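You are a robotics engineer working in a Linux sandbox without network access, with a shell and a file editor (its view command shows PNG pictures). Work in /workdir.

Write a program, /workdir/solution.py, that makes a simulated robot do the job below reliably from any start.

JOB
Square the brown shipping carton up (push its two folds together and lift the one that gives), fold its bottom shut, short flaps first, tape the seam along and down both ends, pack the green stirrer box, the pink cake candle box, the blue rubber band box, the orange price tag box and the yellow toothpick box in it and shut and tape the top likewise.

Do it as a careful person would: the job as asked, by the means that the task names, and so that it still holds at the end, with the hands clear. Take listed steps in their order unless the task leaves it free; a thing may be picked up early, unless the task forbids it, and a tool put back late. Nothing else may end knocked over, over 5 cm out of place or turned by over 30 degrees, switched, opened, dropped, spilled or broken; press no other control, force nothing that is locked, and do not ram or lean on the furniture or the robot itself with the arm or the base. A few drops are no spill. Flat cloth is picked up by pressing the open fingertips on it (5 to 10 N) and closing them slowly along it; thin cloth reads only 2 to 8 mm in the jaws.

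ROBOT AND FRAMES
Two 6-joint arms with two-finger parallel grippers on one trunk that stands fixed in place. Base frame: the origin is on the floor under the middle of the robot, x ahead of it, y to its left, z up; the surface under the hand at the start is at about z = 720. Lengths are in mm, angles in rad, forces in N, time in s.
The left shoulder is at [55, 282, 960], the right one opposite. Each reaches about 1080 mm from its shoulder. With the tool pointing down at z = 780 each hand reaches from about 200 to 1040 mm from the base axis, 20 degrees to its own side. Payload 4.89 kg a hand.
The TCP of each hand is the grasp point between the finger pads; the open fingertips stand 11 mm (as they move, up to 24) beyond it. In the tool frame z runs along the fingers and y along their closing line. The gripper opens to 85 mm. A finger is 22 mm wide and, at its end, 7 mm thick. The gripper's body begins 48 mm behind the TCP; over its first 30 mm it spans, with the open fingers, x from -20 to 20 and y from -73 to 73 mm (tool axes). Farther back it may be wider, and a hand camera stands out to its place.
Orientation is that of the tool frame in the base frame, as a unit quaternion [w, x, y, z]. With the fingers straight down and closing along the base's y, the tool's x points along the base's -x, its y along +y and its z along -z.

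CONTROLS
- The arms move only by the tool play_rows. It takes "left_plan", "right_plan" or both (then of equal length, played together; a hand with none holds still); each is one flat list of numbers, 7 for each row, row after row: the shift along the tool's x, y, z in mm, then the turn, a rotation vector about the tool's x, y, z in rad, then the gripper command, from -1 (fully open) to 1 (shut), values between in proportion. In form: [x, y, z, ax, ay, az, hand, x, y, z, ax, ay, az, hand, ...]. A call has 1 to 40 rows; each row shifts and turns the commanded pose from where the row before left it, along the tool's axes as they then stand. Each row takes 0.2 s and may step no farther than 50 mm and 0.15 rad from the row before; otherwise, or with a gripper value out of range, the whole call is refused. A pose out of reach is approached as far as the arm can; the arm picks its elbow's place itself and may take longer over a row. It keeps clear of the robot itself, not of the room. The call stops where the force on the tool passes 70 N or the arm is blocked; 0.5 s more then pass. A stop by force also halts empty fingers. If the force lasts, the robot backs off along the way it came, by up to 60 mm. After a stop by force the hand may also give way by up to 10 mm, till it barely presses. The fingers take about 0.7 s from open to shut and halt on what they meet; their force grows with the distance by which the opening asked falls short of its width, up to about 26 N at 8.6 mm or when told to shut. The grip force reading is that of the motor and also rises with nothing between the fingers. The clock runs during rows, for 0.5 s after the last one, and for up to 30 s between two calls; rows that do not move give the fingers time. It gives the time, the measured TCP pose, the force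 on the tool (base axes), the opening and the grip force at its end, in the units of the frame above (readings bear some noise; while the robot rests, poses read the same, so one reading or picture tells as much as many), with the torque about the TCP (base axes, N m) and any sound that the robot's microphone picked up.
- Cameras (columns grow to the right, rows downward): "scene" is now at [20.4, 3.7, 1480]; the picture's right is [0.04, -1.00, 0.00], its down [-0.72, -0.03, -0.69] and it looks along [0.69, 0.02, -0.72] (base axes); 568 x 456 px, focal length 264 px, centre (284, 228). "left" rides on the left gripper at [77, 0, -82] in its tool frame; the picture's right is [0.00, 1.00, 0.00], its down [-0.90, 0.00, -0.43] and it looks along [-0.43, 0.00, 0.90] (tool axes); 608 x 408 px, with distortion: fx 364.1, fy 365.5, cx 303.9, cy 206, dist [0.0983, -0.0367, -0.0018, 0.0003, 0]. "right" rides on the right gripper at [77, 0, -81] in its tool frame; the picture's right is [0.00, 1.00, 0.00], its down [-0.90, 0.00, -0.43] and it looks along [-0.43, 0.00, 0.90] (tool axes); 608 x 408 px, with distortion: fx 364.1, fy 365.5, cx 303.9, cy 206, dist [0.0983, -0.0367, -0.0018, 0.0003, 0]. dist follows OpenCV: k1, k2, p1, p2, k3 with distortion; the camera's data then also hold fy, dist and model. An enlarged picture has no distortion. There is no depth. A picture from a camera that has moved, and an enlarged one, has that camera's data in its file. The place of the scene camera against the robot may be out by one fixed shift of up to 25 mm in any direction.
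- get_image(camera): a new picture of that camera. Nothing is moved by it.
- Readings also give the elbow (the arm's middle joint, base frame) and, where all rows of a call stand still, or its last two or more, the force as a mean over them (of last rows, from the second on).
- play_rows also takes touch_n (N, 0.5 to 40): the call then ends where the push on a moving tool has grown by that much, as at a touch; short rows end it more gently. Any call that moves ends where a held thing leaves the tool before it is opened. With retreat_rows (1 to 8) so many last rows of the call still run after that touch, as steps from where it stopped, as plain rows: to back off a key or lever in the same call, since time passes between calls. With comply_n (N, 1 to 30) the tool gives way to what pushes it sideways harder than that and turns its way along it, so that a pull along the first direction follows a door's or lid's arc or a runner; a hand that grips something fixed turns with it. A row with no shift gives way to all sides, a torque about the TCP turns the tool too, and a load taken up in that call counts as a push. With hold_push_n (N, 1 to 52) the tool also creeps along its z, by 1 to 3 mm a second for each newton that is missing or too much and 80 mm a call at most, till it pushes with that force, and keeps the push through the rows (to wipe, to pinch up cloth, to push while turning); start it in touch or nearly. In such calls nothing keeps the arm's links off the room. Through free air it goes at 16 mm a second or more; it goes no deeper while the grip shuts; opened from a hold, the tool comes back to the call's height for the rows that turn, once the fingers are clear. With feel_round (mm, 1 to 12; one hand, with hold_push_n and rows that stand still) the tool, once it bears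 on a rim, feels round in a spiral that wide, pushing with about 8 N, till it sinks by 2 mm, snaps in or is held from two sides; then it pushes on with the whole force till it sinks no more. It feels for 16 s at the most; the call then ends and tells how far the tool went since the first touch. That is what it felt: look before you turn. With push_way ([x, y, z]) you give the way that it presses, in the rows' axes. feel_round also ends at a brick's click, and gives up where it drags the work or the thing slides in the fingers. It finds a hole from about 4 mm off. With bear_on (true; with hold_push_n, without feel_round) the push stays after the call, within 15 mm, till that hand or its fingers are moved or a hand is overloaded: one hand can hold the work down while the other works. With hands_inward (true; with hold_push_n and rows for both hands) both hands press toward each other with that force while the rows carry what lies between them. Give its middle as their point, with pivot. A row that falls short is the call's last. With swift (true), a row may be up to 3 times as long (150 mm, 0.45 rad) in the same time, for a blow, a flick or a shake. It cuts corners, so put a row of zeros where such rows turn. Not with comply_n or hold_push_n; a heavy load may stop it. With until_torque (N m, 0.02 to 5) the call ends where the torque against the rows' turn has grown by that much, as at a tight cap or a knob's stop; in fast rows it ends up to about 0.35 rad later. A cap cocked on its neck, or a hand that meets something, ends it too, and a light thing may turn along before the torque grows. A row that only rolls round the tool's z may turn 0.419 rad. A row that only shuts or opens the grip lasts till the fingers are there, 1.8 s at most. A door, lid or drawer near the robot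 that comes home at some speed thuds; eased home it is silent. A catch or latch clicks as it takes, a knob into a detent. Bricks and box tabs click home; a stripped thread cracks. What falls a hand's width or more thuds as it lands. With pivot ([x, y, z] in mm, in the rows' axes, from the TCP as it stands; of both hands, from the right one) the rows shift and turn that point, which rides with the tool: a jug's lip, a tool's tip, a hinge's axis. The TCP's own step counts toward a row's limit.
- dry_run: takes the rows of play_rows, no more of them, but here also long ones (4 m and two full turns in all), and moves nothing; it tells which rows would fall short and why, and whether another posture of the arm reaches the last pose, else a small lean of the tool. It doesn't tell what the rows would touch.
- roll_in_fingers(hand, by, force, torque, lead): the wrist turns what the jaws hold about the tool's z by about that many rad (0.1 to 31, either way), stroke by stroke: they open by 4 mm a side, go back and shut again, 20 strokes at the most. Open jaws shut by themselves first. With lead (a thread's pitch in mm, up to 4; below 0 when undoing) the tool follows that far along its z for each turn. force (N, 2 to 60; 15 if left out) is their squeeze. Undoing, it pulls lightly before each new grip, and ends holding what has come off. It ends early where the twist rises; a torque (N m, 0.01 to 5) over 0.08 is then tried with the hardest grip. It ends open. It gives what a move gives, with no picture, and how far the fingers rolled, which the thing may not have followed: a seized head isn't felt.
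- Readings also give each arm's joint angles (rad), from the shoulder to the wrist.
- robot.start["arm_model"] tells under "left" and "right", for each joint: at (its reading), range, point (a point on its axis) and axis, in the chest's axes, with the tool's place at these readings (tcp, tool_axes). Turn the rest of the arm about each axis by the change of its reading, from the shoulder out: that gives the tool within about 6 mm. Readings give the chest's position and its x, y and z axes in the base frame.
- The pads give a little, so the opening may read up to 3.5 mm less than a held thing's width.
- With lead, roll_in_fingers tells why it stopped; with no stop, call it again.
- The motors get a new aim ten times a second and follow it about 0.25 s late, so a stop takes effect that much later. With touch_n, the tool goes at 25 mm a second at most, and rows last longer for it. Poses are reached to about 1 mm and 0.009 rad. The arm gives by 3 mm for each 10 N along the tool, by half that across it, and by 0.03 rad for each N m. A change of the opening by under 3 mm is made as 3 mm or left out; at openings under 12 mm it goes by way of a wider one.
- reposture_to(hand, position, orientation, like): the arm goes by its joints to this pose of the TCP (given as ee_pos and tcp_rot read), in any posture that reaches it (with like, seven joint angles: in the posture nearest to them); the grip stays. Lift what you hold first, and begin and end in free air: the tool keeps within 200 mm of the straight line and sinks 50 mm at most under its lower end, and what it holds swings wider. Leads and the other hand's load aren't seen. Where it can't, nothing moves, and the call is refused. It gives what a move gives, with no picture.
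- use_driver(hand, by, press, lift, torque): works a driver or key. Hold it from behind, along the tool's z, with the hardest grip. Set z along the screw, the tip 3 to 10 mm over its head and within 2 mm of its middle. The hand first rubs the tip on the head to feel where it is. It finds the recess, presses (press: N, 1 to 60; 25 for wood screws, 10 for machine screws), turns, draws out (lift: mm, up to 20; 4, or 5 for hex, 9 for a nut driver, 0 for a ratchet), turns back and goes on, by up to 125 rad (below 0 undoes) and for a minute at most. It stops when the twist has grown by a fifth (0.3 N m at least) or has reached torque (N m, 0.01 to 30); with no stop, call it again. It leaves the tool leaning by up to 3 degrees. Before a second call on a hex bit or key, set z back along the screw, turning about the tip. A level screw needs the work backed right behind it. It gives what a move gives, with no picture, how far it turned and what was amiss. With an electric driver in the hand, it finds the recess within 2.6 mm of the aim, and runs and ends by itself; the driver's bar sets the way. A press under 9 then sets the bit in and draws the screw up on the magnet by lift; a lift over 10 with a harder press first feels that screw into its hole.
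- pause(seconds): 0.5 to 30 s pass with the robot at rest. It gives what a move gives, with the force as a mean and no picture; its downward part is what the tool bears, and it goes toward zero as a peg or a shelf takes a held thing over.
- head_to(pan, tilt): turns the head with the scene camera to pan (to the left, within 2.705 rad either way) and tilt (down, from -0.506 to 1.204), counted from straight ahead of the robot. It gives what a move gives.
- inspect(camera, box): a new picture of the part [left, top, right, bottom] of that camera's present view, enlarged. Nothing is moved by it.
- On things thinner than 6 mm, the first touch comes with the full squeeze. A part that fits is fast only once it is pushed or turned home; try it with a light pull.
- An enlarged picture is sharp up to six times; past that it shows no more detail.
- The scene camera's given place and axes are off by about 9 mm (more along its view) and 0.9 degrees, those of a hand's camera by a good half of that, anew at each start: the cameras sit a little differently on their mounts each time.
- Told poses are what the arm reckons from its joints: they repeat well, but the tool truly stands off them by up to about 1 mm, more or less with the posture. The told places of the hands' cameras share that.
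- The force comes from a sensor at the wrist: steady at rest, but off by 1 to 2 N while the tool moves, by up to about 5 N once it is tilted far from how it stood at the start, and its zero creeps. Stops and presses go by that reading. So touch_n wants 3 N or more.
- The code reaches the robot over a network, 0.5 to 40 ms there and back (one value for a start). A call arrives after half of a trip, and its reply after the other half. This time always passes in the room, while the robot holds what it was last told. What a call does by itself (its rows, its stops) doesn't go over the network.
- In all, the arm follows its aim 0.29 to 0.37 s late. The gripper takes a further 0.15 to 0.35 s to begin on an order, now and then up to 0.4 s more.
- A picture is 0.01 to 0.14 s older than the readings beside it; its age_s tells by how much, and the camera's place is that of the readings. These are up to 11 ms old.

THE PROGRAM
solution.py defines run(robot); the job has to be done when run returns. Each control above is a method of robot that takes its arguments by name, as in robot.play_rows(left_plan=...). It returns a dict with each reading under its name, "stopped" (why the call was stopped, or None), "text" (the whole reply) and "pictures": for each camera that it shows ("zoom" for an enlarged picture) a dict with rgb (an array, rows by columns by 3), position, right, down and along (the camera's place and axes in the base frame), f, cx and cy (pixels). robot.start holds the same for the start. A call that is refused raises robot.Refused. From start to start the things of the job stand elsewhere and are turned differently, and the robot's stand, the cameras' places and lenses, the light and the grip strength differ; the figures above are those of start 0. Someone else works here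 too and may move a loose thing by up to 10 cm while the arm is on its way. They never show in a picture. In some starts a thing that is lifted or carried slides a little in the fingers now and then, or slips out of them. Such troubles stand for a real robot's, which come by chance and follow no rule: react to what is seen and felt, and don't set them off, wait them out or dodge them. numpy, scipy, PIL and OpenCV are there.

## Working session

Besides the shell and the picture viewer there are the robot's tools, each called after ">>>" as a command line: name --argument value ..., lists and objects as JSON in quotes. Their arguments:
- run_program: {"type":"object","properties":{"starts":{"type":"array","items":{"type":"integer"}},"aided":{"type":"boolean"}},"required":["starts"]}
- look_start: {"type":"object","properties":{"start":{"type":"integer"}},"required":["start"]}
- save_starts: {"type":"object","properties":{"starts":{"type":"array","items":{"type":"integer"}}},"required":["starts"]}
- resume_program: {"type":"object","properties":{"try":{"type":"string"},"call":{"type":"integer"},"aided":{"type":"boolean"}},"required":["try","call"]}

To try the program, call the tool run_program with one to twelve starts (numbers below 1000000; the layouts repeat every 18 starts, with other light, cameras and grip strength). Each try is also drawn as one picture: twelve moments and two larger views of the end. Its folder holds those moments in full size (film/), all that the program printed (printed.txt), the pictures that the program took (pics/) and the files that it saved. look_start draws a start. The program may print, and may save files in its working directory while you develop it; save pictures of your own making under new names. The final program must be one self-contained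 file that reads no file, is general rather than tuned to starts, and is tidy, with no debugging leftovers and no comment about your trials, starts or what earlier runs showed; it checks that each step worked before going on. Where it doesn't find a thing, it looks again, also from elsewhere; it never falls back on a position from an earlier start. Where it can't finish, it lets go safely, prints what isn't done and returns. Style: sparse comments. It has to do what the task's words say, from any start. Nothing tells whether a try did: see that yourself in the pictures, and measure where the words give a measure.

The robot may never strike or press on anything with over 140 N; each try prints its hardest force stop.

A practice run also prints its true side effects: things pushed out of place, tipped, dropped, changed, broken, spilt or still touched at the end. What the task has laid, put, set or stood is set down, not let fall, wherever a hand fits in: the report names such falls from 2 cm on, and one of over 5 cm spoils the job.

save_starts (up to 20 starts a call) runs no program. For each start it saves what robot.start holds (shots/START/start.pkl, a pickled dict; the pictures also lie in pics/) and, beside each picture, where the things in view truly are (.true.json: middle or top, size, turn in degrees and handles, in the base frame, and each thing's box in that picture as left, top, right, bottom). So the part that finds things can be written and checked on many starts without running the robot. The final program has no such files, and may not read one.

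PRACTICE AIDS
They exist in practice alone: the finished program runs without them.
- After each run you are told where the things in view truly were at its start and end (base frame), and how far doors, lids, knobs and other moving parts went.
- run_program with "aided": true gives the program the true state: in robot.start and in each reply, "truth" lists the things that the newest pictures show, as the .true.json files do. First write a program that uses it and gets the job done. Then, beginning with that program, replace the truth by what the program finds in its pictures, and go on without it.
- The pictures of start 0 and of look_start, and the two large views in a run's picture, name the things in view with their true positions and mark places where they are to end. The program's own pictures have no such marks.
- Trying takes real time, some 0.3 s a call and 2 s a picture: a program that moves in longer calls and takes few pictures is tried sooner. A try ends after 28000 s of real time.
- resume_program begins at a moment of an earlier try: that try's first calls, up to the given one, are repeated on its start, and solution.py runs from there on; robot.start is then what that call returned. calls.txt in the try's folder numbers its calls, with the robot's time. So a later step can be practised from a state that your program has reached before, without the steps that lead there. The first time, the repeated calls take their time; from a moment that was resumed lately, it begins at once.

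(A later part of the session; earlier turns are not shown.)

>>> run_program --starts '[1095,1183,1297,1303,1307,1308,1310,1312,1335,1336,1359,1376]'

```text
start 1095: the program ran to its end; ended at 660 s after 418 calls; force stops 0; side effects: none; picture: runs/037_start1095/film.png
truly, at the start (base frame, mm): brown shipping carton middle [762.0, -97.0, 722.0], turned -96.0 degrees; green stirrer box middle [609.0, 152.0, 747.0], turned -104.0 degrees; brown shipping carton inside top [718.0, -93.0, 793.0], turned -96.0 degrees; pink cake candle box middle [707.0, 113.0, 745.0], turned -88.0 degrees; blue rubber band box middle [745.0, -402.0, 749.0], turned -95.0 degrees; orange price tag box middle [789.0, 110.0, 746.0], turned -95.0 degrees; yellow toothpick box middle [655.0, -398.0, 747.0], turned -89.0 degrees; short goods board middle [703.0, -401.0, 726.0], turned -92.0 degrees; brown shipping carton right bottom flap middle [663.0, -263.0, 724.0], turned to -0.0 degrees (shut 90.0, open 0.0); brown shipping carton back bottom flap middle [662.0, -228.0, 731.0], turned to 0.0 degrees (shut 90.0, open 0.0); brown shipping carton right wall middle [745.0, -272.0, 724.0], turned to 2.0 degrees (shut 90.0, open 0.0); brown shipping carton back wall middle [748.0, -237.0, 731.0], turned to 178.0 degrees (shut 90.0, open 0.0); brown shipping carton right top flap middle [827.0, -280.0, 724.0], turned to -0.0 degrees (shut 90.0, open 0.0); brown shipping carton back top flap middle [834.0, -245.0, 731.0], turned to 0.0 degrees (shut 90.0, open 0.0); red tape gun middle [760.0, -573.0, 749.0], turned 10.0 degrees; long goods board middle [747.0, 112.0, 730.0], turned -92.0 degrees
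truly, at the end (base frame, mm): brown shipping carton middle [692.0, -46.0, 772.0], turned -3.0 degrees; green stirrer box middle [740.0, -120.0, 742.0], turned -93.0 degrees; brown shipping carton front top flap middle [690.0, -82.0, 823.0], turned to 90.3 degrees (shut 90.0, open 0.0); long goods board middle [747.0, 112.0, 730.0], turned -92.0 degrees; short goods board middle [704.0, -401.0, 726.0], turned -93.0 degrees; brown shipping carton left top flap middle [620.0, -112.0, 819.0], turned to 90.0 degrees (shut 90.0, open 0.0); red tape gun middle [766.0, -589.0, 749.0], turned -6.0 degrees; brown shipping carton right top flap middle [762.0, -124.0, 819.0], turned to 90.0 degrees (shut 90.0, open 0.0); rubber ball middle [872.0, 107.0, 754.0], turned -92.0 degrees; brown shipping carton back top flap middle [692.0, -154.0, 823.0], turned to 90.2 degrees (shut 90.0, open 0.0); brown shipping carton front bottom flap middle [690.0, -82.0, 722.0], turned to 90.0 degrees (shut 90.0, open 0.0); brown shipping carton left wall middle [584.0, -112.0, 772.0], turned to 87.3 degrees (shut 90.0, open 0.0); brown shipping carton right wall middle [798.0, -124.0, 772.0], turned to 87.3 degrees (shut 90.0, open 0.0); brown shipping carton back wall middle [690.0, -190.0, 772.0], turned to 92.7 degrees (shut 90.0, open 0.0)
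truly, parts that move: brown shipping carton right bottom flap turns from 90 (shut) to 0 (open) degrees: -0 at the start, -0 to 92.2 on the way, 89.7 at the end; brown shipping carton back bottom flap turns from 90 (shut) to 0 (open) degrees: 0 at the start, 0 to 90.4 on the way, 90 at the end; brown shipping carton right wall turns from 90 (shut) to 0 (open) degrees: 2 at the start, 2 to 134.7 on the way, 87.3 at the end; brown shipping carton back wall turns from 90 (shut) to 0 (open) degrees: 178 at the start, 45.3 to 178 on the way, 92.7 at the end; brown shipping carton right top flap turns from 90 (shut) to 0 (open) degrees: -0 at the start, -0 to 90.6 on the way, 90 at the end; brown shipping carton back top flap turns from 90 (shut) to 0 (open) degrees: 0 at the start, -96.9 to 90.3 on the way, 90.2 at the end; brown shipping carton left bottom flap turns from 90 (shut) to 0 (open) degrees: 0 at the start, 0 to 92.6 on the way, 89.7 at the end; brown shipping carton left wall turns from 90 (shut) to 0 (open) degrees: 2 at the start, 2 to 134.7 on the way, 87.3 at the end
The carton is packed, shut and taped.

start 1183: the program ran to its end; ended at 614 s after 385 calls; force stops 0; side effects: none; picture: runs/037_start1183/film.png
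truly, at the start (base frame, mm): green stirrer box middle [725.0, 222.0, 747.0], turned -92.0 degrees; brown shipping carton inside top [748.0, 24.0, 793.0], turned -99.0 degrees; pink cake candle box middle [810.0, 222.0, 745.0], turned -86.0 degrees; blue rubber band box middle [840.0, -330.0, 749.0], turned -95.0 degrees; orange price tag box middle [897.0, 265.0, 746.0], turned -80.0 degrees; yellow toothpick box middle [750.0, -327.0, 747.0], turned -89.0 degrees; brown shipping carton back bottom flap middle [684.0, -107.0, 731.0], turned to 0.0 degrees (shut 90.0, open 0.0); brown shipping carton right bottom flap middle [682.0, -142.0, 724.0], turned to -0.0 degrees (shut 90.0, open 0.0); brown shipping carton back wall middle [769.0, -121.0, 731.0], turned to 178.0 degrees (shut 90.0, open 0.0); brown shipping carton left bottom flap middle [716.0, 65.0, 728.0], turned to 0.0 degrees (shut 90.0, open 0.0); brown shipping carton front bottom flap middle [706.0, 31.0, 722.0], turned to 0.0 degrees (shut 90.0, open 0.0); short goods board middle [798.0, -329.0, 726.0], turned -92.0 degrees; brown shipping carton back top flap middle [854.0, -135.0, 731.0], turned to 0.0 degrees (shut 90.0, open 0.0); brown shipping carton left wall middle [797.0, 52.0, 728.0], turned to 2.0 degrees (shut 90.0, open 0.0)
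truly, at the end (base frame, mm): brown shipping carton middle [756.0, 6.0, 772.0], turned -5.0 degrees; brown shipping carton front top flap middle [753.0, -29.0, 823.0], turned to 90.3 degrees (shut 90.0, open 0.0); short goods board middle [798.0, -329.0, 726.0], turned -92.0 degrees; brown shipping carton left top flap middle [682.0, -58.0, 819.0], turned to 90.0 degrees (shut 90.0, open 0.0); long goods board middle [850.0, 222.0, 730.0], turned -90.0 degrees; brown shipping carton right top flap middle [824.0, -73.0, 819.0], turned to 90.0 degrees (shut 90.0, open 0.0); red tape gun middle [853.0, -497.0, 749.0], turned -7.0 degrees; brown shipping carton back top flap middle [753.0, -102.0, 823.0], turned to 90.2 degrees (shut 90.0, open 0.0); brown shipping carton front bottom flap middle [753.0, -29.0, 722.0], turned to 90.0 degrees (shut 90.0, open 0.0); brown shipping carton left wall middle [647.0, -57.0, 772.0], turned to 87.3 degrees (shut 90.0, open 0.0); brown shipping carton right wall middle [860.0, -74.0, 772.0], turned to 87.3 degrees (shut 90.0, open 0.0); brown shipping carton back wall middle [751.0, -137.0, 772.0], turned to 92.7 degrees (shut 90.0, open 0.0); rubber ball middle [975.0, 222.0, 754.0], turned -90.0 degrees
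truly, parts that move: brown shipping carton back bottom flap turns from 90 (shut) to 0 (open) degrees: 0 at the start, 0 to 90.4 on the way, 90 at the end; brown shipping carton right bottom flap turns from 90 (shut) to 0 (open) degrees: -0 at the start, -0 to 91.7 on the way, 89.7 at the end; brown shipping carton back wall turns from 90 (shut) to 0 (open) degrees: 178 at the start, 45.2 to 178 on the way, 92.7 at the end; brown shipping carton left bottom flap turns from 90 (shut) to 0 (open) degrees: 0 at the start, 0 to 93.2 on the way, 89.7 at the end; brown shipping carton front bottom flap turns from 90 (shut) to 0 (open) degrees: 0 at the start, 0 to 90.3 on the way, 90 at the end; brown shipping carton back top flap turns from 90 (shut) to 0 (open) degrees: 0 at the start, -94 to 90.3 on the way, 90.2 at the end; brown shipping carton left wall turns from 90 (shut) to 0 (open) degrees: 2 at the start, 2 to 134.8 on the way, 87.3 at the end; brown shipping carton left top flap turns from 90 (shut) to 0 (open) degrees: 0 at the start, 0 to 90.3 on the way, 90 at the end
The carton is packed, shut and taped.

start 1297: the program ran to its end; ended at 619 s after 398 calls; force stops 0; side effects: none; picture: runs/037_start1297/film.png
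truly, at the start (base frame, mm): brown shipping carton middle [808.0, -48.0, 722.0], turned -91.0 degrees; green stirrer box middle [722.0, 189.0, 747.0], turned -95.0 degrees; brown shipping carton inside top [764.0, -47.0, 793.0], turned -91.0 degrees; pink cake candle box middle [807.0, 184.0, 745.0], turned -89.0 degrees; blue rubber band box middle [836.0, -373.0, 749.0], turned -100.0 degrees; orange price tag box middle [950.0, 115.0, 746.0], turned 2.0 degrees; yellow toothpick box middle [747.0, -362.0, 747.0], turned -94.0 degrees; long goods board middle [846.0, 181.0, 730.0], turned -93.0 degrees; brown shipping carton right bottom flap middle [723.0, -222.0, 724.0], turned to -0.0 degrees (shut 90.0, open 0.0); brown shipping carton back bottom flap middle [719.0, -186.0, 731.0], turned to 0.0 degrees (shut 90.0, open 0.0); short goods board middle [795.0, -368.0, 726.0], turned -97.0 degrees; brown shipping carton left bottom flap middle [727.0, -11.0, 728.0], turned to 0.0 degrees (shut 90.0, open 0.0); brown shipping carton right wall middle [805.0, -223.0, 724.0], turned to 2.0 degrees (shut 90.0, open 0.0); brown shipping carton back wall middle [806.0, -188.0, 731.0], turned to 178.0 degrees (shut 90.0, open 0.0); brown shipping carton front bottom flap middle [722.0, -47.0, 722.0], turned to 0.0 degrees (shut 90.0, open 0.0); brown shipping carton left wall middle [809.0, -13.0, 728.0], turned to 2.0 degrees (shut 90.0, open 0.0)
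truly, at the end (base frame, mm): brown shipping carton middle [752.0, -31.0, 772.0], turned -2.0 degrees; green stirrer box middle [800.0, -104.0, 742.0], turned -92.0 degrees; brown shipping carton front top flap middle [751.0, -67.0, 823.0], turned to 90.3 degrees (shut 90.0, open 0.0); short goods board middle [795.0, -368.0, 726.0], turned -97.0 degrees; brown shipping carton left top flap middle [681.0, -99.0, 819.0], turned to 90.0 degrees (shut 90.0, open 0.0); long goods board middle [846.0, 181.0, 730.0], turned -93.0 degrees; red tape gun middle [849.0, -527.0, 749.0], turned -7.0 degrees; brown shipping carton right top flap middle [823.0, -108.0, 819.0], turned to 90.0 degrees (shut 90.0, open 0.0); brown shipping carton back top flap middle [754.0, -139.0, 823.0], turned to 90.1 degrees (shut 90.0, open 0.0); brown shipping carton front bottom flap middle [751.0, -67.0, 722.0], turned to 90.0 degrees (shut 90.0, open 0.0); brown shipping carton left wall middle [646.0, -99.0, 772.0], turned to 87.3 degrees (shut 90.0, open 0.0); brown shipping carton back wall middle [752.0, -175.0, 772.0], turned to 92.7 degrees (shut 90.0, open 0.0); brown shipping carton right wall middle [859.0, -108.0, 772.0], turned to 87.3 degrees (shut 90.0, open 0.0); rubber ball middle [971.0, 174.0, 754.0], turned -93.0 degrees; brown shipping carton back bottom flap middle [754.0, -139.0, 722.0], turned to 90.0 degrees (shut 90.0, open 0.0); shipping carton leaflet middle [1162.0, -248.0, 853.0], turned -86.0 degrees
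truly, parts that move: brown shipping carton right bottom flap turns from 90 (shut) to 0 (open) degrees: -0 at the start, -0 to 91.5 on the way, 89.7 at the end; brown shipping carton back bottom flap turns from 90 (shut) to 0 (open) degrees: 0 at the start, 0 to 90.4 on the way, 90 at the end; brown shipping carton left bottom flap turns from 90 (shut) to 0 (open) degrees: 0 at the start, 0 to 91.6 on the way, 89.7 at the end; brown shipping carton right wall turns from 90 (shut) to 0 (open) degrees: 2 at the start, 2 to 135 on the way, 87.3 at the end; brown shipping carton back wall turns from 90 (shut) to 0 (open) degrees: 178 at the start, 45 to 178 on the way, 92.7 at the end; brown shipping carton front bottom flap turns from 90 (shut) to 0 (open) degrees: 0 at the start, 0 to 90.3 on the way, 90 at the end; brown shipping carton left wall turns from 90 (shut) to 0 (open) degrees: 2 at the start, 2 to 135 on the way, 87.3 at the end; brown shipping carton back top flap turns from 90 (shut) to 0 (open) degrees: 0 at the start, -96.7 to 90.3 on the way, 90.1 at the end
The carton is packed, shut and taped.

start 1303: the program ran to its end; ended at 637 s after 390 calls; force stops 0; side effects: none; picture: runs/037_start1303/film.png
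truly, at the start (base frame, mm): brown shipping carton middle [780.0, 2.0, 722.0], turned -90.0 degrees; green stirrer box middle [668.0, 237.0, 747.0], turned -95.0 degrees; brown shipping carton inside top [735.0, 2.0, 793.0], turned -90.0 degrees; pink cake candle box middle [753.0, 232.0, 745.0], turned -89.0 degrees; blue rubber band box middle [789.0, -304.0, 749.0], turned -86.0 degrees; orange price tag box middle [826.0, 173.0, 746.0], turned 111.0 degrees; yellow toothpick box middle [699.0, -315.0, 747.0], turned -80.0 degrees; brown shipping carton right bottom flap middle [698.0, -173.0, 724.0], turned to -0.0 degrees (shut 90.0, open 0.0); brown shipping carton back bottom flap middle [694.0, -138.0, 731.0], turned to 0.0 degrees (shut 90.0, open 0.0); short goods board middle [747.0, -309.0, 726.0], turned -83.0 degrees; brown shipping carton left bottom flap middle [698.0, 37.0, 728.0], turned to 0.0 degrees (shut 90.0, open 0.0); long goods board middle [793.0, 229.0, 730.0], turned -93.0 degrees; brown shipping carton front bottom flap middle [694.0, 2.0, 722.0], turned to 0.0 degrees (shut 90.0, open 0.0); brown shipping carton back wall middle [780.0, -138.0, 731.0], turned to 178.0 degrees (shut 90.0, open 0.0); brown shipping carton left wall middle [780.0, 37.0, 728.0], turned to 2.0 degrees (shut 90.0, open 0.0)
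truly, at the end (base frame, mm): brown shipping carton middle [708.0, 25.0, 772.0], turned -3.0 degrees; brown shipping carton front top flap middle [706.0, -11.0, 823.0], turned to 90.3 degrees (shut 90.0, open 0.0); short goods board middle [747.0, -309.0, 726.0], turned -83.0 degrees; long goods board middle [793.0, 229.0, 730.0], turned -93.0 degrees; brown shipping carton left top flap middle [636.0, -41.0, 819.0], turned to 90.0 degrees (shut 90.0, open 0.0); red tape gun middle [808.0, -503.0, 749.0], turned -6.0 degrees; brown shipping carton right top flap middle [778.0, -53.0, 819.0], turned to 90.0 degrees (shut 90.0, open 0.0); brown shipping carton back top flap middle [708.0, -83.0, 823.0], turned to 90.2 degrees (shut 90.0, open 0.0); brown shipping carton front bottom flap middle [706.0, -11.0, 722.0], turned to 90.0 degrees (shut 90.0, open 0.0); brown shipping carton left wall middle [601.0, -41.0, 772.0], turned to 87.3 degrees (shut 90.0, open 0.0); rubber ball middle [918.0, 222.0, 754.0], turned -93.0 degrees; brown shipping carton right wall middle [814.0, -53.0, 772.0], turned to 87.3 degrees (shut 90.0, open 0.0); brown shipping carton back wall middle [706.0, -119.0, 772.0], turned to 92.7 degrees (shut 90.0, open 0.0); brown shipping carton back bottom flap middle [708.0, -83.0, 722.0], turned to 90.0 degrees (shut 90.0, open 0.0); shipping carton leaflet middle [1132.0, 55.0, 853.0], turned -104.0 degrees
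truly, parts that move: brown shipping carton right bottom flap turns from 90 (shut) to 0 (open) degrees: -0 at the start, -0 to 91.4 on the way, 89.7 at the end; brown shipping carton back bottom flap turns from 90 (shut) to 0 (open) degrees: 0 at the start, 0 to 90.4 on the way, 90 at the end; brown shipping carton left bottom flap turns from 90 (shut) to 0 (open) degrees: 0 at the start, 0 to 91.4 on the way, 89.7 at the end; brown shipping carton front bottom flap turns from 90 (shut) to 0 (open) degrees: 0 at the start, 0 to 90.3 on the way, 90 at the end; brown shipping carton back wall turns from 90 (shut) to 0 (open) degrees: 178 at the start, 45.4 to 178 on the way, 92.7 at the end; brown shipping carton left wall turns from 90 (shut) to 0 (open) degrees: 2 at the start, 2 to 134.6 on the way, 87.3 at the end; brown shipping carton back top flap turns from 90 (shut) to 0 (open) degrees: 0 at the start, -95 to 90.3 on the way, 90.2 at the end; brown shipping carton right wall turns from 90 (shut) to 0 (open) degrees: 2 at the start, 2 to 134.6 on the way, 87.3 at the end
The carton is packed, shut and taped.

start 1307: the program ran to its end; ended at 639 s after 389 calls; force stops 0; side effects: none; picture: runs/037_start1307/film.png
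truly, at the start (base frame, mm): brown shipping carton middle [780.0, 2.0, 722.0], turned -90.0 degrees; green stirrer box middle [672.0, 233.0, 747.0], turned -99.0 degrees; brown shipping carton inside top [735.0, 2.0, 793.0], turned -90.0 degrees; pink cake candle box middle [756.0, 223.0, 745.0], turned -93.0 degrees; blue rubber band box middle [810.0, -313.0, 749.0], turned -100.0 degrees; orange price tag box middle [861.0, 296.0, 744.0], turned -93.0 degrees; yellow toothpick box middle [721.0, -302.0, 747.0], turned -94.0 degrees; brown shipping carton back bottom flap middle [694.0, -138.0, 731.0], turned to 0.0 degrees (shut 90.0, open 0.0); long goods board middle [796.0, 218.0, 730.0], turned -97.0 degrees; brown shipping carton front bottom flap middle [694.0, 2.0, 722.0], turned to 0.0 degrees (shut 90.0, open 0.0); brown shipping carton back wall middle [780.0, -138.0, 731.0], turned to 178.0 degrees (shut 90.0, open 0.0); brown shipping carton left bottom flap middle [698.0, 37.0, 728.0], turned to 0.0 degrees (shut 90.0, open 0.0); short goods board middle [768.0, -308.0, 726.0], turned -97.0 degrees
truly, at the end (base frame, mm): brown shipping carton middle [709.0, 17.0, 772.0], turned -4.0 degrees; green stirrer box middle [757.0, -58.0, 742.0], turned -94.0 degrees; brown shipping carton front top flap middle [707.0, -18.0, 823.0], turned to 90.3 degrees (shut 90.0, open 0.0); short goods board middle [768.0, -308.0, 726.0], turned -97.0 degrees; long goods board middle [796.0, 218.0, 730.0], turned -97.0 degrees; brown shipping carton left top flap middle [636.0, -48.0, 819.0], turned to 90.0 degrees (shut 90.0, open 0.0); red tape gun middle [815.0, -492.0, 749.0], turned -5.0 degrees; brown shipping carton right top flap middle [778.0,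 -61.0, 819.0], turned to 90.0 degrees (shut 90.0, open 0.0); brown shipping carton back top flap middle [708.0, -91.0, 823.0], turned to 90.2 degrees (shut 90.0, open 0.0); brown shipping carton front bottom flap middle [707.0, -18.0, 722.0], turned to 90.0 degrees (shut 90.0, open 0.0); brown shipping carton left wall middle [601.0, -47.0, 772.0], turned to 87.3 degrees (shut 90.0, open 0.0); rubber ball middle [920.0, 204.0, 754.0], turned -97.0 degrees; brown shipping carton right wall middle [814.0, -62.0, 772.0], turned to 87.3 degrees (shut 90.0, open 0.0); brown shipping carton left bottom flap middle [636.0, -48.0, 725.0], turned to 89.7 degrees (shut 90.0, open 0.0); brown shipping carton back wall middle [705.0, -126.0, 772.0], turned to 92.7 degrees (shut 90.0, open 0.0); brown shipping carton back bottom flap middle [708.0, -91.0, 722.0], turned to 90.0 degrees (shut 90.0, open 0.0)
truly, parts that move: brown shipping carton back bottom flap turns from 90 (shut) to 0 (open) degrees: 0 at the start, 0 to 90.4 on the way, 90 at the end; brown shipping carton front bottom flap turns from 90 (shut) to 0 (open) degrees: 0 at the start, 0 to 90.3 on the way, 90 at the end; brown shipping carton back wall turns from 90 (shut) to 0 (open) degrees: 178 at the start, 45.4 to 178 on the way, 92.7 at the end; brown shipping carton left bottom flap turns from 90 (shut) to 0 (open) degrees: 0 at the start, 0 to 93.3 on the way, 89.7 at the end; brown shipping carton right bottom flap turns from 90 (shut) to 0 (open) degrees: -0 at the start, -0 to 91.5 on the way, 89.7 at the end; brown shipping carton left wall turns from 90 (shut) to 0 (open) degrees: 2 at the start, 2 to 134.6 on the way, 87.3 at the end; brown shipping carton right wall turns from 90 (shut) to 0 (open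) degrees: 2 at the start, 2 to 134.6 on the way, 87.3 at the end; brown shipping carton right top flap turns from 90 (shut) to 0 (open) degrees: -0 at the start, -0 to 90.4 on the way, 90 at the end
The carton is packed, shut and taped.

start 1308: the program ran to its end; ended at 663 s after 413 calls; force stops 0; side effects: none; picture: runs/037_start1308/film.png
truly, at the start (base frame, mm): green stirrer box middle [708.0, 220.0, 747.0], turned 69.0 degrees; brown shipping carton inside top [752.0, -5.0, 793.0], turned -72.0 degrees; pink cake candle box middle [810.0, 222.0, 745.0], turned -86.0 degrees; blue rubber band box middle [845.0, -316.0, 749.0], turned -91.0 degrees; orange price tag box middle [898.0, 199.0, 746.0], turned 126.0 degrees; yellow toothpick box middle [755.0, -320.0, 747.0], turned -85.0 degrees; short goods board middle [803.0, -318.0, 726.0], turned -88.0 degrees; brown shipping carton right bottom flap middle [769.0, -184.0, 724.0], turned to -0.0 degrees (shut 90.0, open 0.0); red tape gun middle [884.0, -485.0, 749.0], turned 14.0 degrees; brown shipping carton back bottom flap middle [755.0, -151.0, 731.0], turned to 0.0 degrees (shut 90.0, open 0.0); lid right corner tab middle [337.0, 638.0, 645.0], turned to -0.0 degrees (shut 85.0, open 0.0); brown shipping carton right wall middle [848.0, -159.0, 724.0], turned to 2.0 degrees (shut 90.0, open 0.0); lid right corner tab middle [338.0, 636.0, 639.0], turned to -0.0 degrees (shut 85.0, open 0.0); lid right corner tab middle [335.0, 638.0, 634.0], turned to -0.0 degrees (shut 85.0, open 0.0); lid front flap middle [481.0, 642.0, 644.0], turned to 16.5 degrees (shut 74.0, open 0.0); lid right corner tab middle [333.0, 637.0, 631.0], turned to -0.0 degrees (shut 85.0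, open 0.0)
truly, at the end (base frame, mm): brown shipping carton middle [753.0, 14.0, 772.0], turned -4.0 degrees; brown shipping carton front top flap middle [751.0, -22.0, 823.0], turned to 90.3 degrees (shut 90.0, open 0.0); short goods board middle [803.0, -318.0, 726.0], turned -88.0 degrees; brown shipping carton left top flap middle [680.0, -51.0, 819.0], turned to 90.0 degrees (shut 90.0, open 0.0); red tape gun middle [892.0, -500.0, 749.0], turned -2.0 degrees; long goods board middle [850.0, 222.0, 730.0], turned -90.0 degrees; brown shipping carton right top flap middle [822.0, -65.0, 819.0], turned to 90.0 degrees (shut 90.0, open 0.0); brown shipping carton back top flap middle [752.0, -94.0, 823.0], turned to 90.2 degrees (shut 90.0, open 0.0); brown shipping carton front bottom flap middle [751.0, -22.0, 722.0], turned to 90.0 degrees (shut 90.0, open 0.0); brown shipping carton left wall middle [645.0, -50.0, 772.0], turned to 87.3 degrees (shut 90.0, open 0.0); brown shipping carton right wall middle [858.0, -66.0, 772.0], turned to 87.3 degrees (shut 90.0, open 0.0); rubber ball middle [975.0, 222.0, 754.0], turned -90.0 degrees; brown shipping carton left bottom flap middle [680.0, -51.0, 725.0], turned to 89.7 degrees (shut 90.0, open 0.0); brown shipping carton back wall middle [749.0, -130.0, 772.0], turned to 92.7 degrees (shut 90.0, open 0.0); brown shipping carton back bottom flap middle [752.0, -94.0, 722.0], turned to 90.0 degrees (shut 90.0, open 0.0); shipping carton leaflet middle [1131.0, -95.0, 853.0], turned -99.0 degrees
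truly, parts that move: brown shipping carton right bottom flap turns from 90 (shut) to 0 (open) degrees: -0 at the start, -0 to 91.1 on the way, 89.7 at the end; brown shipping carton back bottom flap turns from 90 (shut) to 0 (open) degrees: 0 at the start, 0 to 90.4 on the way, 90 at the end; lid right corner tab turns from 85 (shut) to 0 (open) degrees: -0 at the start, -0 to -0 on the way, -0 at the end; brown shipping carton right wall turns from 90 (shut) to 0 (open) degrees: 2 at the start, 2 to 135 on the way, 87.3 at the end; lid right corner tab turns from 85 (shut) to 0 (open) degrees: -0 at the start, -0 to -0 on the way, -0 at the end; lid right corner tab turns from 85 (shut) to 0 (open) degrees: -0 at the start, -0 to -0 on the way, -0 at the end; lid front flap turns from 74 (shut) to 0 (open) degrees: 16.5 at the start, 16.5 to 16.5 on the way, 16.5 at the end; lid right corner tab turns from 85 (shut) to 0 (open) degrees: -0 at the start, -0 to -0 on the way, -0 at the end
The carton is packed, shut and taped.

start 1310: the program ran to its end; ended at 601 s after 376 calls; force stops 0; side effects: none; picture: runs/037_start1310/film.png
truly, at the start (base frame, mm): brown shipping carton middle [769.0, 6.0, 722.0], turned -93.0 degrees; green stirrer box middle [611.0, 241.0, 747.0], turned -76.0 degrees; brown shipping carton inside top [725.0, 9.0, 793.0], turned -93.0 degrees; pink cake candle box middle [710.0, 222.0, 745.0], turned -86.0 degrees; blue rubber band box middle [759.0, -325.0, 749.0], turned -99.0 degrees; orange price tag box middle [792.0, 222.0, 746.0], turned -93.0 degrees; yellow toothpick box middle [670.0, -315.0, 747.0], turned -93.0 degrees; short goods board middle [717.0, -320.0, 726.0], turned -96.0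 degrees; brown shipping carton right bottom flap middle [677.0, -164.0, 724.0], turned to -0.0 degrees (shut 90.0, open 0.0); brown shipping carton back bottom flap middle [675.0, -129.0, 731.0], turned to 0.0 degrees (shut 90.0, open 0.0); brown shipping carton back wall middle [761.0, -134.0, 731.0], turned to 178.0 degrees (shut 90.0, open 0.0); brown shipping carton back top flap middle [847.0, -138.0, 731.0], turned to 0.0 degrees (shut 90.0, open 0.0); red tape gun middle [748.0, -485.0, 749.0], turned 8.0 degrees; brown shipping carton left bottom flap middle [689.0, 46.0, 728.0], turned to 0.0 degrees (shut 90.0, open 0.0); brown shipping carton front bottom flap middle [683.0, 11.0, 722.0], turned to 0.0 degrees (shut 90.0, open 0.0); long goods board middle [750.0, 222.0, 730.0], turned -90.0 degrees
truly, at the end (base frame, mm): brown shipping carton middle [695.0, 11.0, 772.0], turned -4.0 degrees; green stirrer box middle [744.0, -64.0, 742.0], turned -94.0 degrees; brown shipping carton front top flap middle [693.0, -24.0, 823.0], turned to 90.3 degrees (shut 90.0, open 0.0); short goods board middle [718.0, -320.0, 726.0], turned -97.0 degrees; long goods board middle [750.0, 222.0, 730.0], turned -90.0 degrees; brown shipping carton left top flap middle [623.0, -55.0, 819.0], turned to 90.0 degrees (shut 90.0, open 0.0); red tape gun middle [754.0, -502.0, 749.0], turned -7.0 degrees; brown shipping carton right top flap middle [765.0, -67.0, 819.0], turned to 90.0 degrees (shut 90.0, open 0.0); brown shipping carton back top flap middle [695.0, -97.0, 823.0], turned to 90.2 degrees (shut 90.0, open 0.0); rubber ball middle [875.0, 222.0, 754.0], turned -90.0 degrees; brown shipping carton left wall middle [587.0, -54.0, 772.0], turned to 87.3 degrees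 (shut 90.0, open 0.0); brown shipping carton right wall middle [801.0, -67.0, 772.0], turned to 87.3 degrees (shut 90.0, open 0.0); brown shipping carton back wall middle [693.0, -132.0, 772.0], turned to 92.7 degrees (shut 90.0, open 0.0); brown shipping carton back bottom flap middle [695.0, -97.0, 722.0], turned to 90.0 degrees (shut 90.0, open 0.0)
truly, parts that move: brown shipping carton right bottom flap turns from 90 (shut) to 0 (open) degrees: -0 at the start, -0 to 91.4 on the way, 89.7 at the end; brown shipping carton back bottom flap turns from 90 (shut) to 0 (open) degrees: 0 at the start, 0 to 90.4 on the way, 90 at the end; brown shipping carton back wall turns from 90 (shut) to 0 (open) degrees: 178 at the start, 45.8 to 178 on the way, 92.7 at the end; brown shipping carton back top flap turns from 90 (shut) to 0 (open) degrees: 0 at the start, -96.4 to 90.3 on the way, 90.2 at the end; brown shipping carton left bottom flap turns from 90 (shut) to 0 (open) degrees: 0 at the start, 0 to 92.3 on the way, 89.7 at the end; brown shipping carton front bottom flap turns from 90 (shut) to 0 (open) degrees: 0 at the start, 0 to 90.3 on the way, 90 at the end; brown shipping carton left wall turns from 90 (shut) to 0 (open) degrees: 2 at the start, 2 to 134.2 on the way, 87.3 at the end; brown shipping carton right wall turns from 90 (shut) to 0 (open) degrees: 2 at the start, 2 to 134.2 on the way, 87.3 at the end
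The carton is packed, shut and taped.

start 1312: the program ran to its end; ended at 610 s after 371 calls; force stops 0; side effects: none; picture: runs/037_start1312/film.png
truly, at the start (base frame, mm): brown shipping carton middle [793.0, -46.0, 722.0], turned -89.0 degrees; green stirrer box middle [662.0, 178.0, 747.0], turned -94.0 degrees; brown shipping carton inside top [749.0, -47.0, 793.0], turned -89.0 degrees; pink cake candle box middle [747.0, 176.0, 745.0], turned -88.0 degrees; blue rubber band box middle [764.0, -378.0, 749.0], turned -95.0 degrees; orange price tag box middle [829.0, 174.0, 746.0], turned -95.0 degrees; yellow toothpick box middle [674.0, -376.0, 747.0], turned -89.0 degrees; short goods board middle [722.0, -377.0, 726.0], turned -92.0 degrees; brown shipping carton right bottom flap middle [714.0, -223.0, 724.0], turned to -0.0 degrees (shut 90.0, open 0.0); brown shipping carton back bottom flap middle [709.0, -188.0, 731.0], turned to 0.0 degrees (shut 90.0, open 0.0); long goods board middle [787.0, 175.0, 730.0], turned -92.0 degrees; brown shipping carton right wall middle [796.0, -222.0, 724.0], turned to 2.0 degrees (shut 90.0, open 0.0); brown shipping carton back wall middle [796.0, -186.0, 731.0], turned to 178.0 degrees (shut 90.0, open 0.0); brown shipping carton left bottom flap middle [710.0, -13.0, 728.0], turned to 0.0 degrees (shut 90.0, open 0.0); brown shipping carton front bottom flap middle [707.0, -48.0, 722.0], turned to 0.0 degrees (shut 90.0, open 0.0); brown shipping carton right top flap middle [879.0, -220.0, 724.0], turned to -0.0 degrees (shut 90.0, open 0.0)
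truly, at the end (base frame, mm): brown shipping carton middle [708.0, -39.0, 772.0], turned -3.0 degrees; brown shipping carton front top flap middle [706.0, -75.0, 823.0], turned to 90.3 degrees (shut 90.0, open 0.0); short goods board middle [722.0, -377.0, 726.0], turned -92.0 degrees; long goods board middle [787.0, 175.0, 730.0], turned -92.0 degrees; brown shipping carton left top flap middle [636.0, -105.0, 819.0], turned to 90.0 degrees (shut 90.0, open 0.0); red tape gun middle [811.0, -555.0, 749.0], turned -6.0 degrees; brown shipping carton right top flap middle [778.0, -116.0, 819.0], turned to 90.0 degrees (shut 90.0, open 0.0); brown shipping carton back top flap middle [708.0, -147.0, 823.0], turned to 90.2 degrees (shut 90.0, open 0.0); brown shipping carton front bottom flap middle [706.0, -75.0, 722.0], turned to 90.0 degrees (shut 90.0, open 0.0); brown shipping carton left wall middle [601.0, -105.0, 772.0], turned to 87.3 degrees (shut 90.0, open 0.0); rubber ball middle [912.0, 171.0, 754.0], turned -92.0 degrees; brown shipping carton right wall middle [814.0, -117.0, 772.0], turned to 87.3 degrees (shut 90.0, open 0.0); brown shipping carton left bottom flap middle [636.0, -105.0, 725.0], turned to 89.7 degrees (shut 90.0, open 0.0); brown shipping carton back wall middle [706.0, -183.0, 772.0], turned to 92.7 degrees (shut 90.0, open 0.0); brown shipping carton back bottom flap middle [708.0, -147.0, 722.0], turned to 90.0 degrees (shut 90.0, open 0.0); shipping carton leaflet middle [1078.0, -177.0, 853.0], turned -106.0 degrees
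truly, parts that move: brown shipping carton right bottom flap turns from 90 (shut) to 0 (open) degrees: -0 at the start, -0 to 92.5 on the way, 89.7 at the end; brown shipping carton back bottom flap turns from 90 (shut) to 0 (open) degrees: 0 at the start, 0 to 90.4 on the way, 90 at the end; brown shipping carton right wall turns from 90 (shut) to 0 (open) degrees: 2 at the start, 2 to 134.5 on the way, 87.3 at the end; brown shipping carton back wall turns from 90 (shut) to 0 (open) degrees: 178 at the start, 45.5 to 178 on the way, 92.7 at the end; brown shipping carton left bottom flap turns from 90 (shut) to 0 (open) degrees: 0 at the start, 0 to 92.8 on the way, 89.7 at the end; brown shipping carton front bottom flap turns from 90 (shut) to 0 (open) degrees: 0 at the start, 0 to 90.3 on the way, 90 at the end; brown shipping carton right top flap turns from 90 (shut) to 0 (open) degrees: -0 at the start, -0 to 91.3 on the way, 90 at the end; brown shipping carton left wall turns from 90 (shut) to 0 (open) degrees: 2 at the start, 2 to 134.5 on the way, 87.3 at the end
The carton is packed, shut and taped.

start 1335: the program ran to its end; ended at 606 s after 371 calls; force stops 0; side effects: none; picture: runs/037_start1335/film.png
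truly, at the start (base frame, mm): brown shipping carton middle [736.0, 7.0, 722.0], turned -92.0 degrees; green stirrer box middle [618.0, 225.0, 747.0], turned -96.0 degrees; brown shipping carton inside top [691.0, 8.0, 793.0], turned -92.0 degrees; pink cake candle box middle [702.0, 219.0, 745.0], turned -90.0 degrees; blue rubber band box middle [711.0, -306.0, 749.0], turned -87.0 degrees; orange price tag box middle [809.0, 297.0, 744.0], turned -56.0 degrees; yellow toothpick box middle [622.0, -316.0, 747.0], turned -81.0 degrees; brown shipping carton back bottom flap middle [645.0, -131.0, 731.0], turned to 0.0 degrees (shut 90.0, open 0.0); brown shipping carton left bottom flap middle [654.0, 44.0, 728.0], turned to 0.0 degrees (shut 90.0, open 0.0); long goods board middle [742.0, 217.0, 730.0], turned -94.0 degrees; brown shipping carton front bottom flap middle [649.0, 9.0, 722.0], turned to 0.0 degrees (shut 90.0, open 0.0); brown shipping carton back wall middle [731.0, -133.0, 731.0], turned to 178.0 degrees (shut 90.0, open 0.0); short goods board middle [670.0, -311.0, 726.0], turned -84.0 degrees; brown shipping carton left wall middle [737.0, 42.0, 728.0], turned to 2.0 degrees (shut 90.0, open 0.0); brown shipping carton back top flap middle [818.0, -136.0, 731.0], turned to 0.0 degrees (shut 90.0, open 0.0); rubber ball middle [867.0, 208.0, 754.0], turned -94.0 degrees
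truly, at the end (base frame, mm): brown shipping carton middle [692.0, 15.0, 772.0], turned -4.0 degrees; brown shipping carton front top flap middle [690.0, -21.0, 823.0], turned to 90.3 degrees (shut 90.0, open 0.0); long goods board middle [742.0, 217.0, 730.0], turned -94.0 degrees; short goods board middle [670.0, -311.0, 726.0], turned -84.0 degrees; brown shipping carton left top flap middle [620.0, -51.0, 819.0], turned to 90.0 degrees (shut 90.0, open 0.0); red tape gun middle [761.0, -492.0, 749.0], turned -5.0 degrees; brown shipping carton right top flap middle [761.0, -63.0, 819.0], turned to 90.0 degrees (shut 90.0, open 0.0); rubber ball middle [867.0, 208.0, 754.0], turned -94.0 degrees; brown shipping carton back top flap middle [691.0, -94.0, 823.0], turned to 90.2 degrees (shut 90.0, open 0.0); brown shipping carton left wall middle [584.0, -51.0, 772.0], turned to 87.3 degrees (shut 90.0, open 0.0); brown shipping carton right wall middle [797.0, -64.0, 772.0], turned to 87.3 degrees (shut 90.0, open 0.0); brown shipping carton back wall middle [689.0, -129.0, 772.0], turned to 92.7 degrees (shut 90.0, open 0.0); brown shipping carton left bottom flap middle [620.0, -51.0, 725.0], turned to 89.7 degrees (shut 90.0, open 0.0); brown shipping carton back bottom flap middle [691.0, -94.0, 722.0], turned to 90.0 degrees (shut 90.0, open 0.0); shipping carton leaflet middle [1063.0, -200.0, 853.0], turned -97.0 degrees
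truly, parts that move: brown shipping carton back bottom flap turns from 90 (shut) to 0 (open) degrees: 0 at the start, 0 to 90.4 on the way, 90 at the end; brown shipping carton left bottom flap turns from 90 (shut) to 0 (open) degrees: 0 at the start, 0 to 91.6 on the way, 89.7 at the end; brown shipping carton front bottom flap turns from 90 (shut) to 0 (open) degrees: 0 at the start, 0 to 90.3 on the way, 90 at the end; brown shipping carton back wall turns from 90 (shut) to 0 (open) degrees: 178 at the start, 45 to 178 on the way, 92.7 at the end; brown shipping carton left wall turns from 90 (shut) to 0 (open) degrees: 2 at the start, 2 to 135 on the way, 87.3 at the end; brown shipping carton back top flap turns from 90 (shut) to 0 (open) degrees: 0 at the start, -96 to 90.3 on the way, 90.2 at the end; brown shipping carton right bottom flap turns from 90 (shut) to 0 (open) degrees: -0 at the start, -0 to 91.6 on the way, 89.7 at the end; brown shipping carton left top flap turns from 90 (shut) to 0 (open) degrees: 0 at the start, 0 to 90 on the way, 90 at the end
The carton is packed, shut and taped.

start 1336: the program ran to its end; ended at 599 s after 383 calls; force stops 0; side effects: none; picture: runs/037_start1336/film.png
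truly, at the start (base frame, mm): brown shipping carton middle [849.0, -99.0, 722.0], turned -93.0 degrees; green stirrer box middle [709.0, 123.0, 747.0], turned -94.0 degrees; brown shipping carton inside top [805.0, -96.0, 793.0], turned -93.0 degrees; pink cake candle box middle [794.0, 120.0, 745.0], turned -88.0 degrees; blue rubber band box middle [828.0, -400.0, 749.0], turned -95.0 degrees; orange price tag box middle [875.0, 71.0, 746.0], turned -115.0 degrees; yellow toothpick box middle [739.0, -396.0, 747.0], turned -89.0 degrees; brown shipping carton right bottom flap middle [756.0, -269.0, 724.0], turned to -0.0 degrees (shut 90.0, open 0.0); brown shipping carton back bottom flap middle [754.0, -234.0, 731.0], turned to 0.0 degrees (shut 90.0, open 0.0); short goods board middle [787.0, -398.0, 726.0], turned -92.0 degrees; brown shipping carton back wall middle [841.0, -239.0, 731.0], turned to 178.0 degrees (shut 90.0, open 0.0); brown shipping carton front bottom flap middle [763.0, -94.0, 722.0], turned to 0.0 degrees (shut 90.0, open 0.0); long goods board middle [834.0, 118.0, 730.0], turned -92.0 degrees; brown shipping carton left bottom flap middle [769.0, -59.0, 728.0], turned to 0.0 degrees (shut 90.0, open 0.0); brown shipping carton back top flap middle [927.0, -244.0, 731.0], turned to 0.0 degrees (shut 90.0, open 0.0); red tape gun middle [849.0, -576.0, 749.0], turned 4.0 degrees
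truly, at the end (base frame, mm): brown shipping carton middle [752.0, -47.0, 772.0], turned -3.0 degrees; brown shipping carton front top flap middle [750.0, -83.0, 823.0], turned to 90.3 degrees (shut 90.0, open 0.0); long goods board middle [834.0, 118.0, 730.0], turned -92.0 degrees; short goods board middle [787.0, -398.0, 726.0], turned -92.0 degrees; brown shipping carton left top flap middle [680.0, -114.0, 819.0], turned to 90.0 degrees (shut 90.0, open 0.0); red tape gun middle [853.0, -587.0, 749.0], turned -7.0 degrees; brown shipping carton right top flap middle [822.0, -124.0, 819.0], turned to 90.0 degrees (shut 90.0, open 0.0); brown shipping carton back top flap middle [753.0, -155.0, 823.0], turned to 90.2 degrees (shut 90.0, open 0.0); brown shipping carton front bottom flap middle [750.0, -83.0, 722.0], turned to 90.0 degrees (shut 90.0, open 0.0); rubber ball middle [959.0, 114.0, 754.0], turned -92.0 degrees; brown shipping carton left wall middle [645.0, -113.0, 772.0], turned to 87.3 degrees (shut 90.0, open 0.0); brown shipping carton right wall middle [858.0, -124.0, 772.0], turned to 87.3 degrees (shut 90.0, open 0.0); brown shipping carton back wall middle [751.0, -191.0, 772.0], turned to 92.7 degrees (shut 90.0, open 0.0); brown shipping carton back bottom flap middle [753.0, -155.0, 722.0], turned to 90.0 degrees (shut 90.0, open 0.0); shipping carton leaflet middle [1162.0, -298.0, 853.0], turned -99.0 degrees
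truly, parts that move: brown shipping carton right bottom flap turns from 90 (shut) to 0 (open) degrees: -0 at the start, -0 to 91.8 on the way, 89.7 at the end; brown shipping carton back bottom flap turns from 90 (shut) to 0 (open) degrees: 0 at the start, 0 to 90.4 on the way, 90 at the end; brown shipping carton back wall turns from 90 (shut) to 0 (open) degrees: 178 at the start, 45 to 178 on the way, 92.7 at the end; brown shipping carton front bottom flap turns from 90 (shut) to 0 (open) degrees: 0 at the start, 0 to 90.3 on the way, 90 at the end; brown shipping carton left bottom flap turns from 90 (shut) to 0 (open) degrees: 0 at the start, 0 to 92.5 on the way, 89.7 at the end; brown shipping carton back top flap turns from 90 (shut) to 0 (open) degrees: 0 at the start, -94.4 to 90.3 on the way, 90.2 at the end; brown shipping carton left wall turns from 90 (shut) to 0 (open) degrees: 2 at the start, 2 to 135 on the way, 87.3 at the end; brown shipping carton front top flap turns from 90 (shut) to 0 (open) degrees: 0 at the start, -96.4 to 90.3 on the way, 90.3 at the end
The carton is packed, shut and taped.

start 1359: the program ran to its end; ended at 583 s after 368 calls; force stops 0; side effects: none; picture: runs/037_start1359/film.png
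truly, at the start (base frame, mm): brown shipping carton middle [774.0, 13.0, 722.0], turned -83.0 degrees; green stirrer box middle [713.0, 224.0, 747.0], turned -96.0 degrees; brown shipping carton inside top [730.0, 7.0, 793.0], turned -83.0 degrees; pink cake candle box middle [810.0, 222.0, 745.0], turned -86.0 degrees; blue rubber band box middle [827.0, -320.0, 749.0], turned -97.0 degrees; orange price tag box middle [897.0, 172.0, 746.0], turned 52.0 degrees; yellow toothpick box middle [737.0, -314.0, 747.0], turned -91.0 degrees; brown shipping carton back bottom flap middle [706.0, -137.0, 731.0], turned to 0.0 degrees (shut 90.0, open 0.0); long goods board middle [850.0, 222.0, 730.0], turned -90.0 degrees; brown shipping carton left bottom flap middle [688.0, 37.0, 728.0], turned to 0.0 degrees (shut 90.0, open 0.0); brown shipping carton back wall middle [792.0, -126.0, 731.0], turned to 178.0 degrees (shut 90.0, open 0.0); brown shipping carton left wall middle [770.0, 48.0, 728.0], turned to 2.0 degrees (shut 90.0, open 0.0); short goods board middle [785.0, -317.0, 726.0], turned -94.0 degrees; brown shipping carton front bottom flap middle [689.0, 2.0, 722.0], turned to 0.0 degrees (shut 90.0, open 0.0); brown shipping carton left top flap middle [852.0, 58.0, 728.0], turned to 0.0 degrees (shut 90.0, open 0.0); rubber ball middle [975.0, 222.0, 754.0], turned -90.0 degrees
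truly, at the end (base frame, mm): brown shipping carton middle [753.0, 14.0, 772.0], turned -4.0 degrees; green stirrer box middle [797.0, -59.0, 742.0], turned -94.0 degrees; brown shipping carton front top flap middle [750.0, -21.0, 823.0], turned to 90.3 degrees (shut 90.0, open 0.0); short goods board middle [785.0, -317.0, 726.0], turned -94.0 degrees; brown shipping carton left top flap middle [680.0, -51.0, 819.0], turned to 90.0 degrees (shut 90.0, open 0.0); long goods board middle [850.0, 222.0, 730.0], turned -90.0 degrees; red tape gun middle [867.0, -506.0, 749.0], turned -1.0 degrees; brown shipping carton right top flap middle [822.0, -64.0, 819.0], turned to 90.0 degrees (shut 90.0, open 0.0); brown shipping carton back top flap middle [751.0, -94.0, 823.0], turned to 90.2 degrees (shut 90.0, open 0.0); brown shipping carton front bottom flap middle [750.0, -21.0, 722.0], turned to 90.0 degrees (shut 90.0, open 0.0); brown shipping carton left wall middle [644.0, -50.0, 772.0], turned to 87.3 degrees (shut 90.0, open 0.0); brown shipping carton right wall middle [857.0, -65.0, 772.0], turned to 87.3 degrees (shut 90.0, open 0.0); rubber ball middle [975.0, 222.0, 754.0], turned -90.0 degrees; brown shipping carton left bottom flap middle [680.0, -51.0, 725.0], turned to 89.7 degrees (shut 90.0, open 0.0); brown shipping carton back wall middle [749.0, -129.0, 772.0], turned to 92.7 degrees (shut 90.0, open 0.0); brown shipping carton back bottom flap middle [751.0, -94.0, 722.0], turned to 90.0 degrees (shut 90.0, open 0.0)
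truly, parts that move: brown shipping carton back bottom flap turns from 90 (shut) to 0 (open) degrees: 0 at the start, 0 to 90.4 on the way, 90 at the end; brown shipping carton left bottom flap turns from 90 (shut) to 0 (open) degrees: 0 at the start, 0 to 92.7 on the way, 89.7 at the end; brown shipping carton back wall turns from 90 (shut) to 0 (open) degrees: 178 at the start, 45.8 to 178 on the way, 92.7 at the end; brown shipping carton left wall turns from 90 (shut) to 0 (open) degrees: 2 at the start, 2 to 134.2 on the way, 87.3 at the end; brown shipping carton front bottom flap turns from 90 (shut) to 0 (open) degrees: 0 at the start, -0.2 to 90.3 on the way, 90 at the end; brown shipping carton left top flap turns from 90 (shut) to 0 (open) degrees: 0 at the start, 0 to 90 on the way, 90 at the end; brown shipping carton right bottom flap turns from 90 (shut) to 0 (open) degrees: -0 at the start, -0 to 92 on the way, 89.7 at the end; brown shipping carton front top flap turns from 90 (shut) to 0 (open) degrees: 0 at the start, -96.8 to 90.3 on the way, 90.3 at the end
The carton is packed, shut and taped.

start 1376: the program ran to its end; ended at 676 s after 430 calls; force stops 0; side effects: none; picture: runs/037_start1376/film.png
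truly, at the start (base frame, mm): brown shipping carton middle [812.0, -48.0, 722.0], turned -99.0 degrees; green stirrer box middle [661.0, 172.0, 747.0], turned -95.0 degrees; brown shipping carton inside top [768.0, -40.0, 793.0], turned -99.0 degrees; pink cake candle box middle [745.0, 168.0, 745.0], turned -89.0 degrees; blue rubber band box middle [816.0, -357.0, 749.0], turned -97.0 degrees; orange price tag box middle [826.0, 216.0, 746.0], turned 113.0 degrees; yellow toothpick box middle [726.0, -352.0, 747.0], turned -91.0 degrees; short goods board middle [774.0, -355.0, 726.0], turned -94.0 degrees; red tape gun middle [794.0, -518.0, 749.0], turned 7.0 degrees; brown shipping carton right bottom flap middle [703.0, -207.0, 724.0], turned to -0.0 degrees (shut 90.0, open 0.0); brown shipping carton back bottom flap middle [704.0, -172.0, 731.0], turned to 0.0 degrees (shut 90.0, open 0.0); brown shipping carton right wall middle [784.0, -221.0, 724.0], turned to 2.0 degrees (shut 90.0, open 0.0); brown shipping carton back wall middle [789.0, -186.0, 731.0], turned to 178.0 degrees (shut 90.0, open 0.0); brown shipping carton left bottom flap middle [736.0, 0.0, 728.0], turned to 0.0 degrees (shut 90.0, open 0.0); long goods board middle [785.0, 166.0, 730.0], turned -93.0 degrees; brown shipping carton right top flap middle [865.0, -233.0, 724.0], turned to -0.0 degrees (shut 90.0, open 0.0)
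truly, at the end (base frame, mm): brown shipping carton middle [716.0, -31.0, 772.0], turned -5.0 degrees; brown shipping carton front top flap middle [713.0, -66.0, 823.0], turned to 90.3 degrees (shut 90.0, open 0.0); short goods board middle [774.0, -355.0, 726.0], turned -94.0 degrees; long goods board middle [785.0, 166.0, 730.0], turned -93.0 degrees; brown shipping carton left top flap middle [642.0, -95.0, 819.0], turned to 89.9 degrees (shut 90.0, open 0.0); red tape gun middle [807.0, -532.0, 749.0], turned -7.0 degrees; brown shipping carton right top flap middle [784.0, -110.0, 819.0], turned to 89.9 degrees (shut 90.0, open 0.0); brown shipping carton back top flap middle [714.0, -139.0, 823.0], turned to 90.2 degrees (shut 90.0, open 0.0); brown shipping carton left wall middle [607.0, -94.0, 772.0], turned to 87.3 degrees (shut 90.0, open 0.0); rubber ball middle [910.0, 160.0, 754.0], turned -93.0 degrees; brown shipping carton back wall middle [711.0, -174.0, 772.0], turned to 92.7 degrees (shut 90.0, open 0.0); brown shipping carton right wall middle [820.0, -111.0, 772.0], turned to 87.3 degrees (shut 90.0, open 0.0); brown shipping carton back bottom flap middle [714.0, -139.0, 722.0], turned to 90.0 degrees (shut 90.0, open 0.0); shipping carton leaflet middle [1144.0, -231.0, 853.0], turned -105.0 degrees
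truly, parts that move: brown shipping carton right bottom flap turns from 90 (shut) to 0 (open) degrees: -0 at the start, -0 to 92.1 on the way, 89.7 at the end; brown shipping carton back bottom flap turns from 90 (shut) to 0 (open) degrees: 0 at the start, 0 to 90.4 on the way, 90 at the end; brown shipping carton right wall turns from 90 (shut) to 0 (open) degrees: 2 at the start, 2 to 134.9 on the way, 87.3 at the end; brown shipping carton back wall turns from 90 (shut) to 0 (open) degrees: 178 at the start, 45.1 to 178 on the way, 92.7 at the end; brown shipping carton left bottom flap turns from 90 (shut) to 0 (open) degrees: 0 at the start, 0 to 92.4 on the way, 89.7 at the end; brown shipping carton right top flap turns from 90 (shut) to 0 (open) degrees: -0 at the start, -0 to 90 on the way, 89.9 at the end; brown shipping carton front bottom flap turns from 90 (shut) to 0 (open) degrees: 0 at the start, 0 to 90.3 on the way, 90 at the end; brown shipping carton left wall turns from 90 (shut) to 0 (open) degrees: 2 at the start, 2 to 134.9 on the way, 87.3 at the end
The carton is packed, shut and taped.
```

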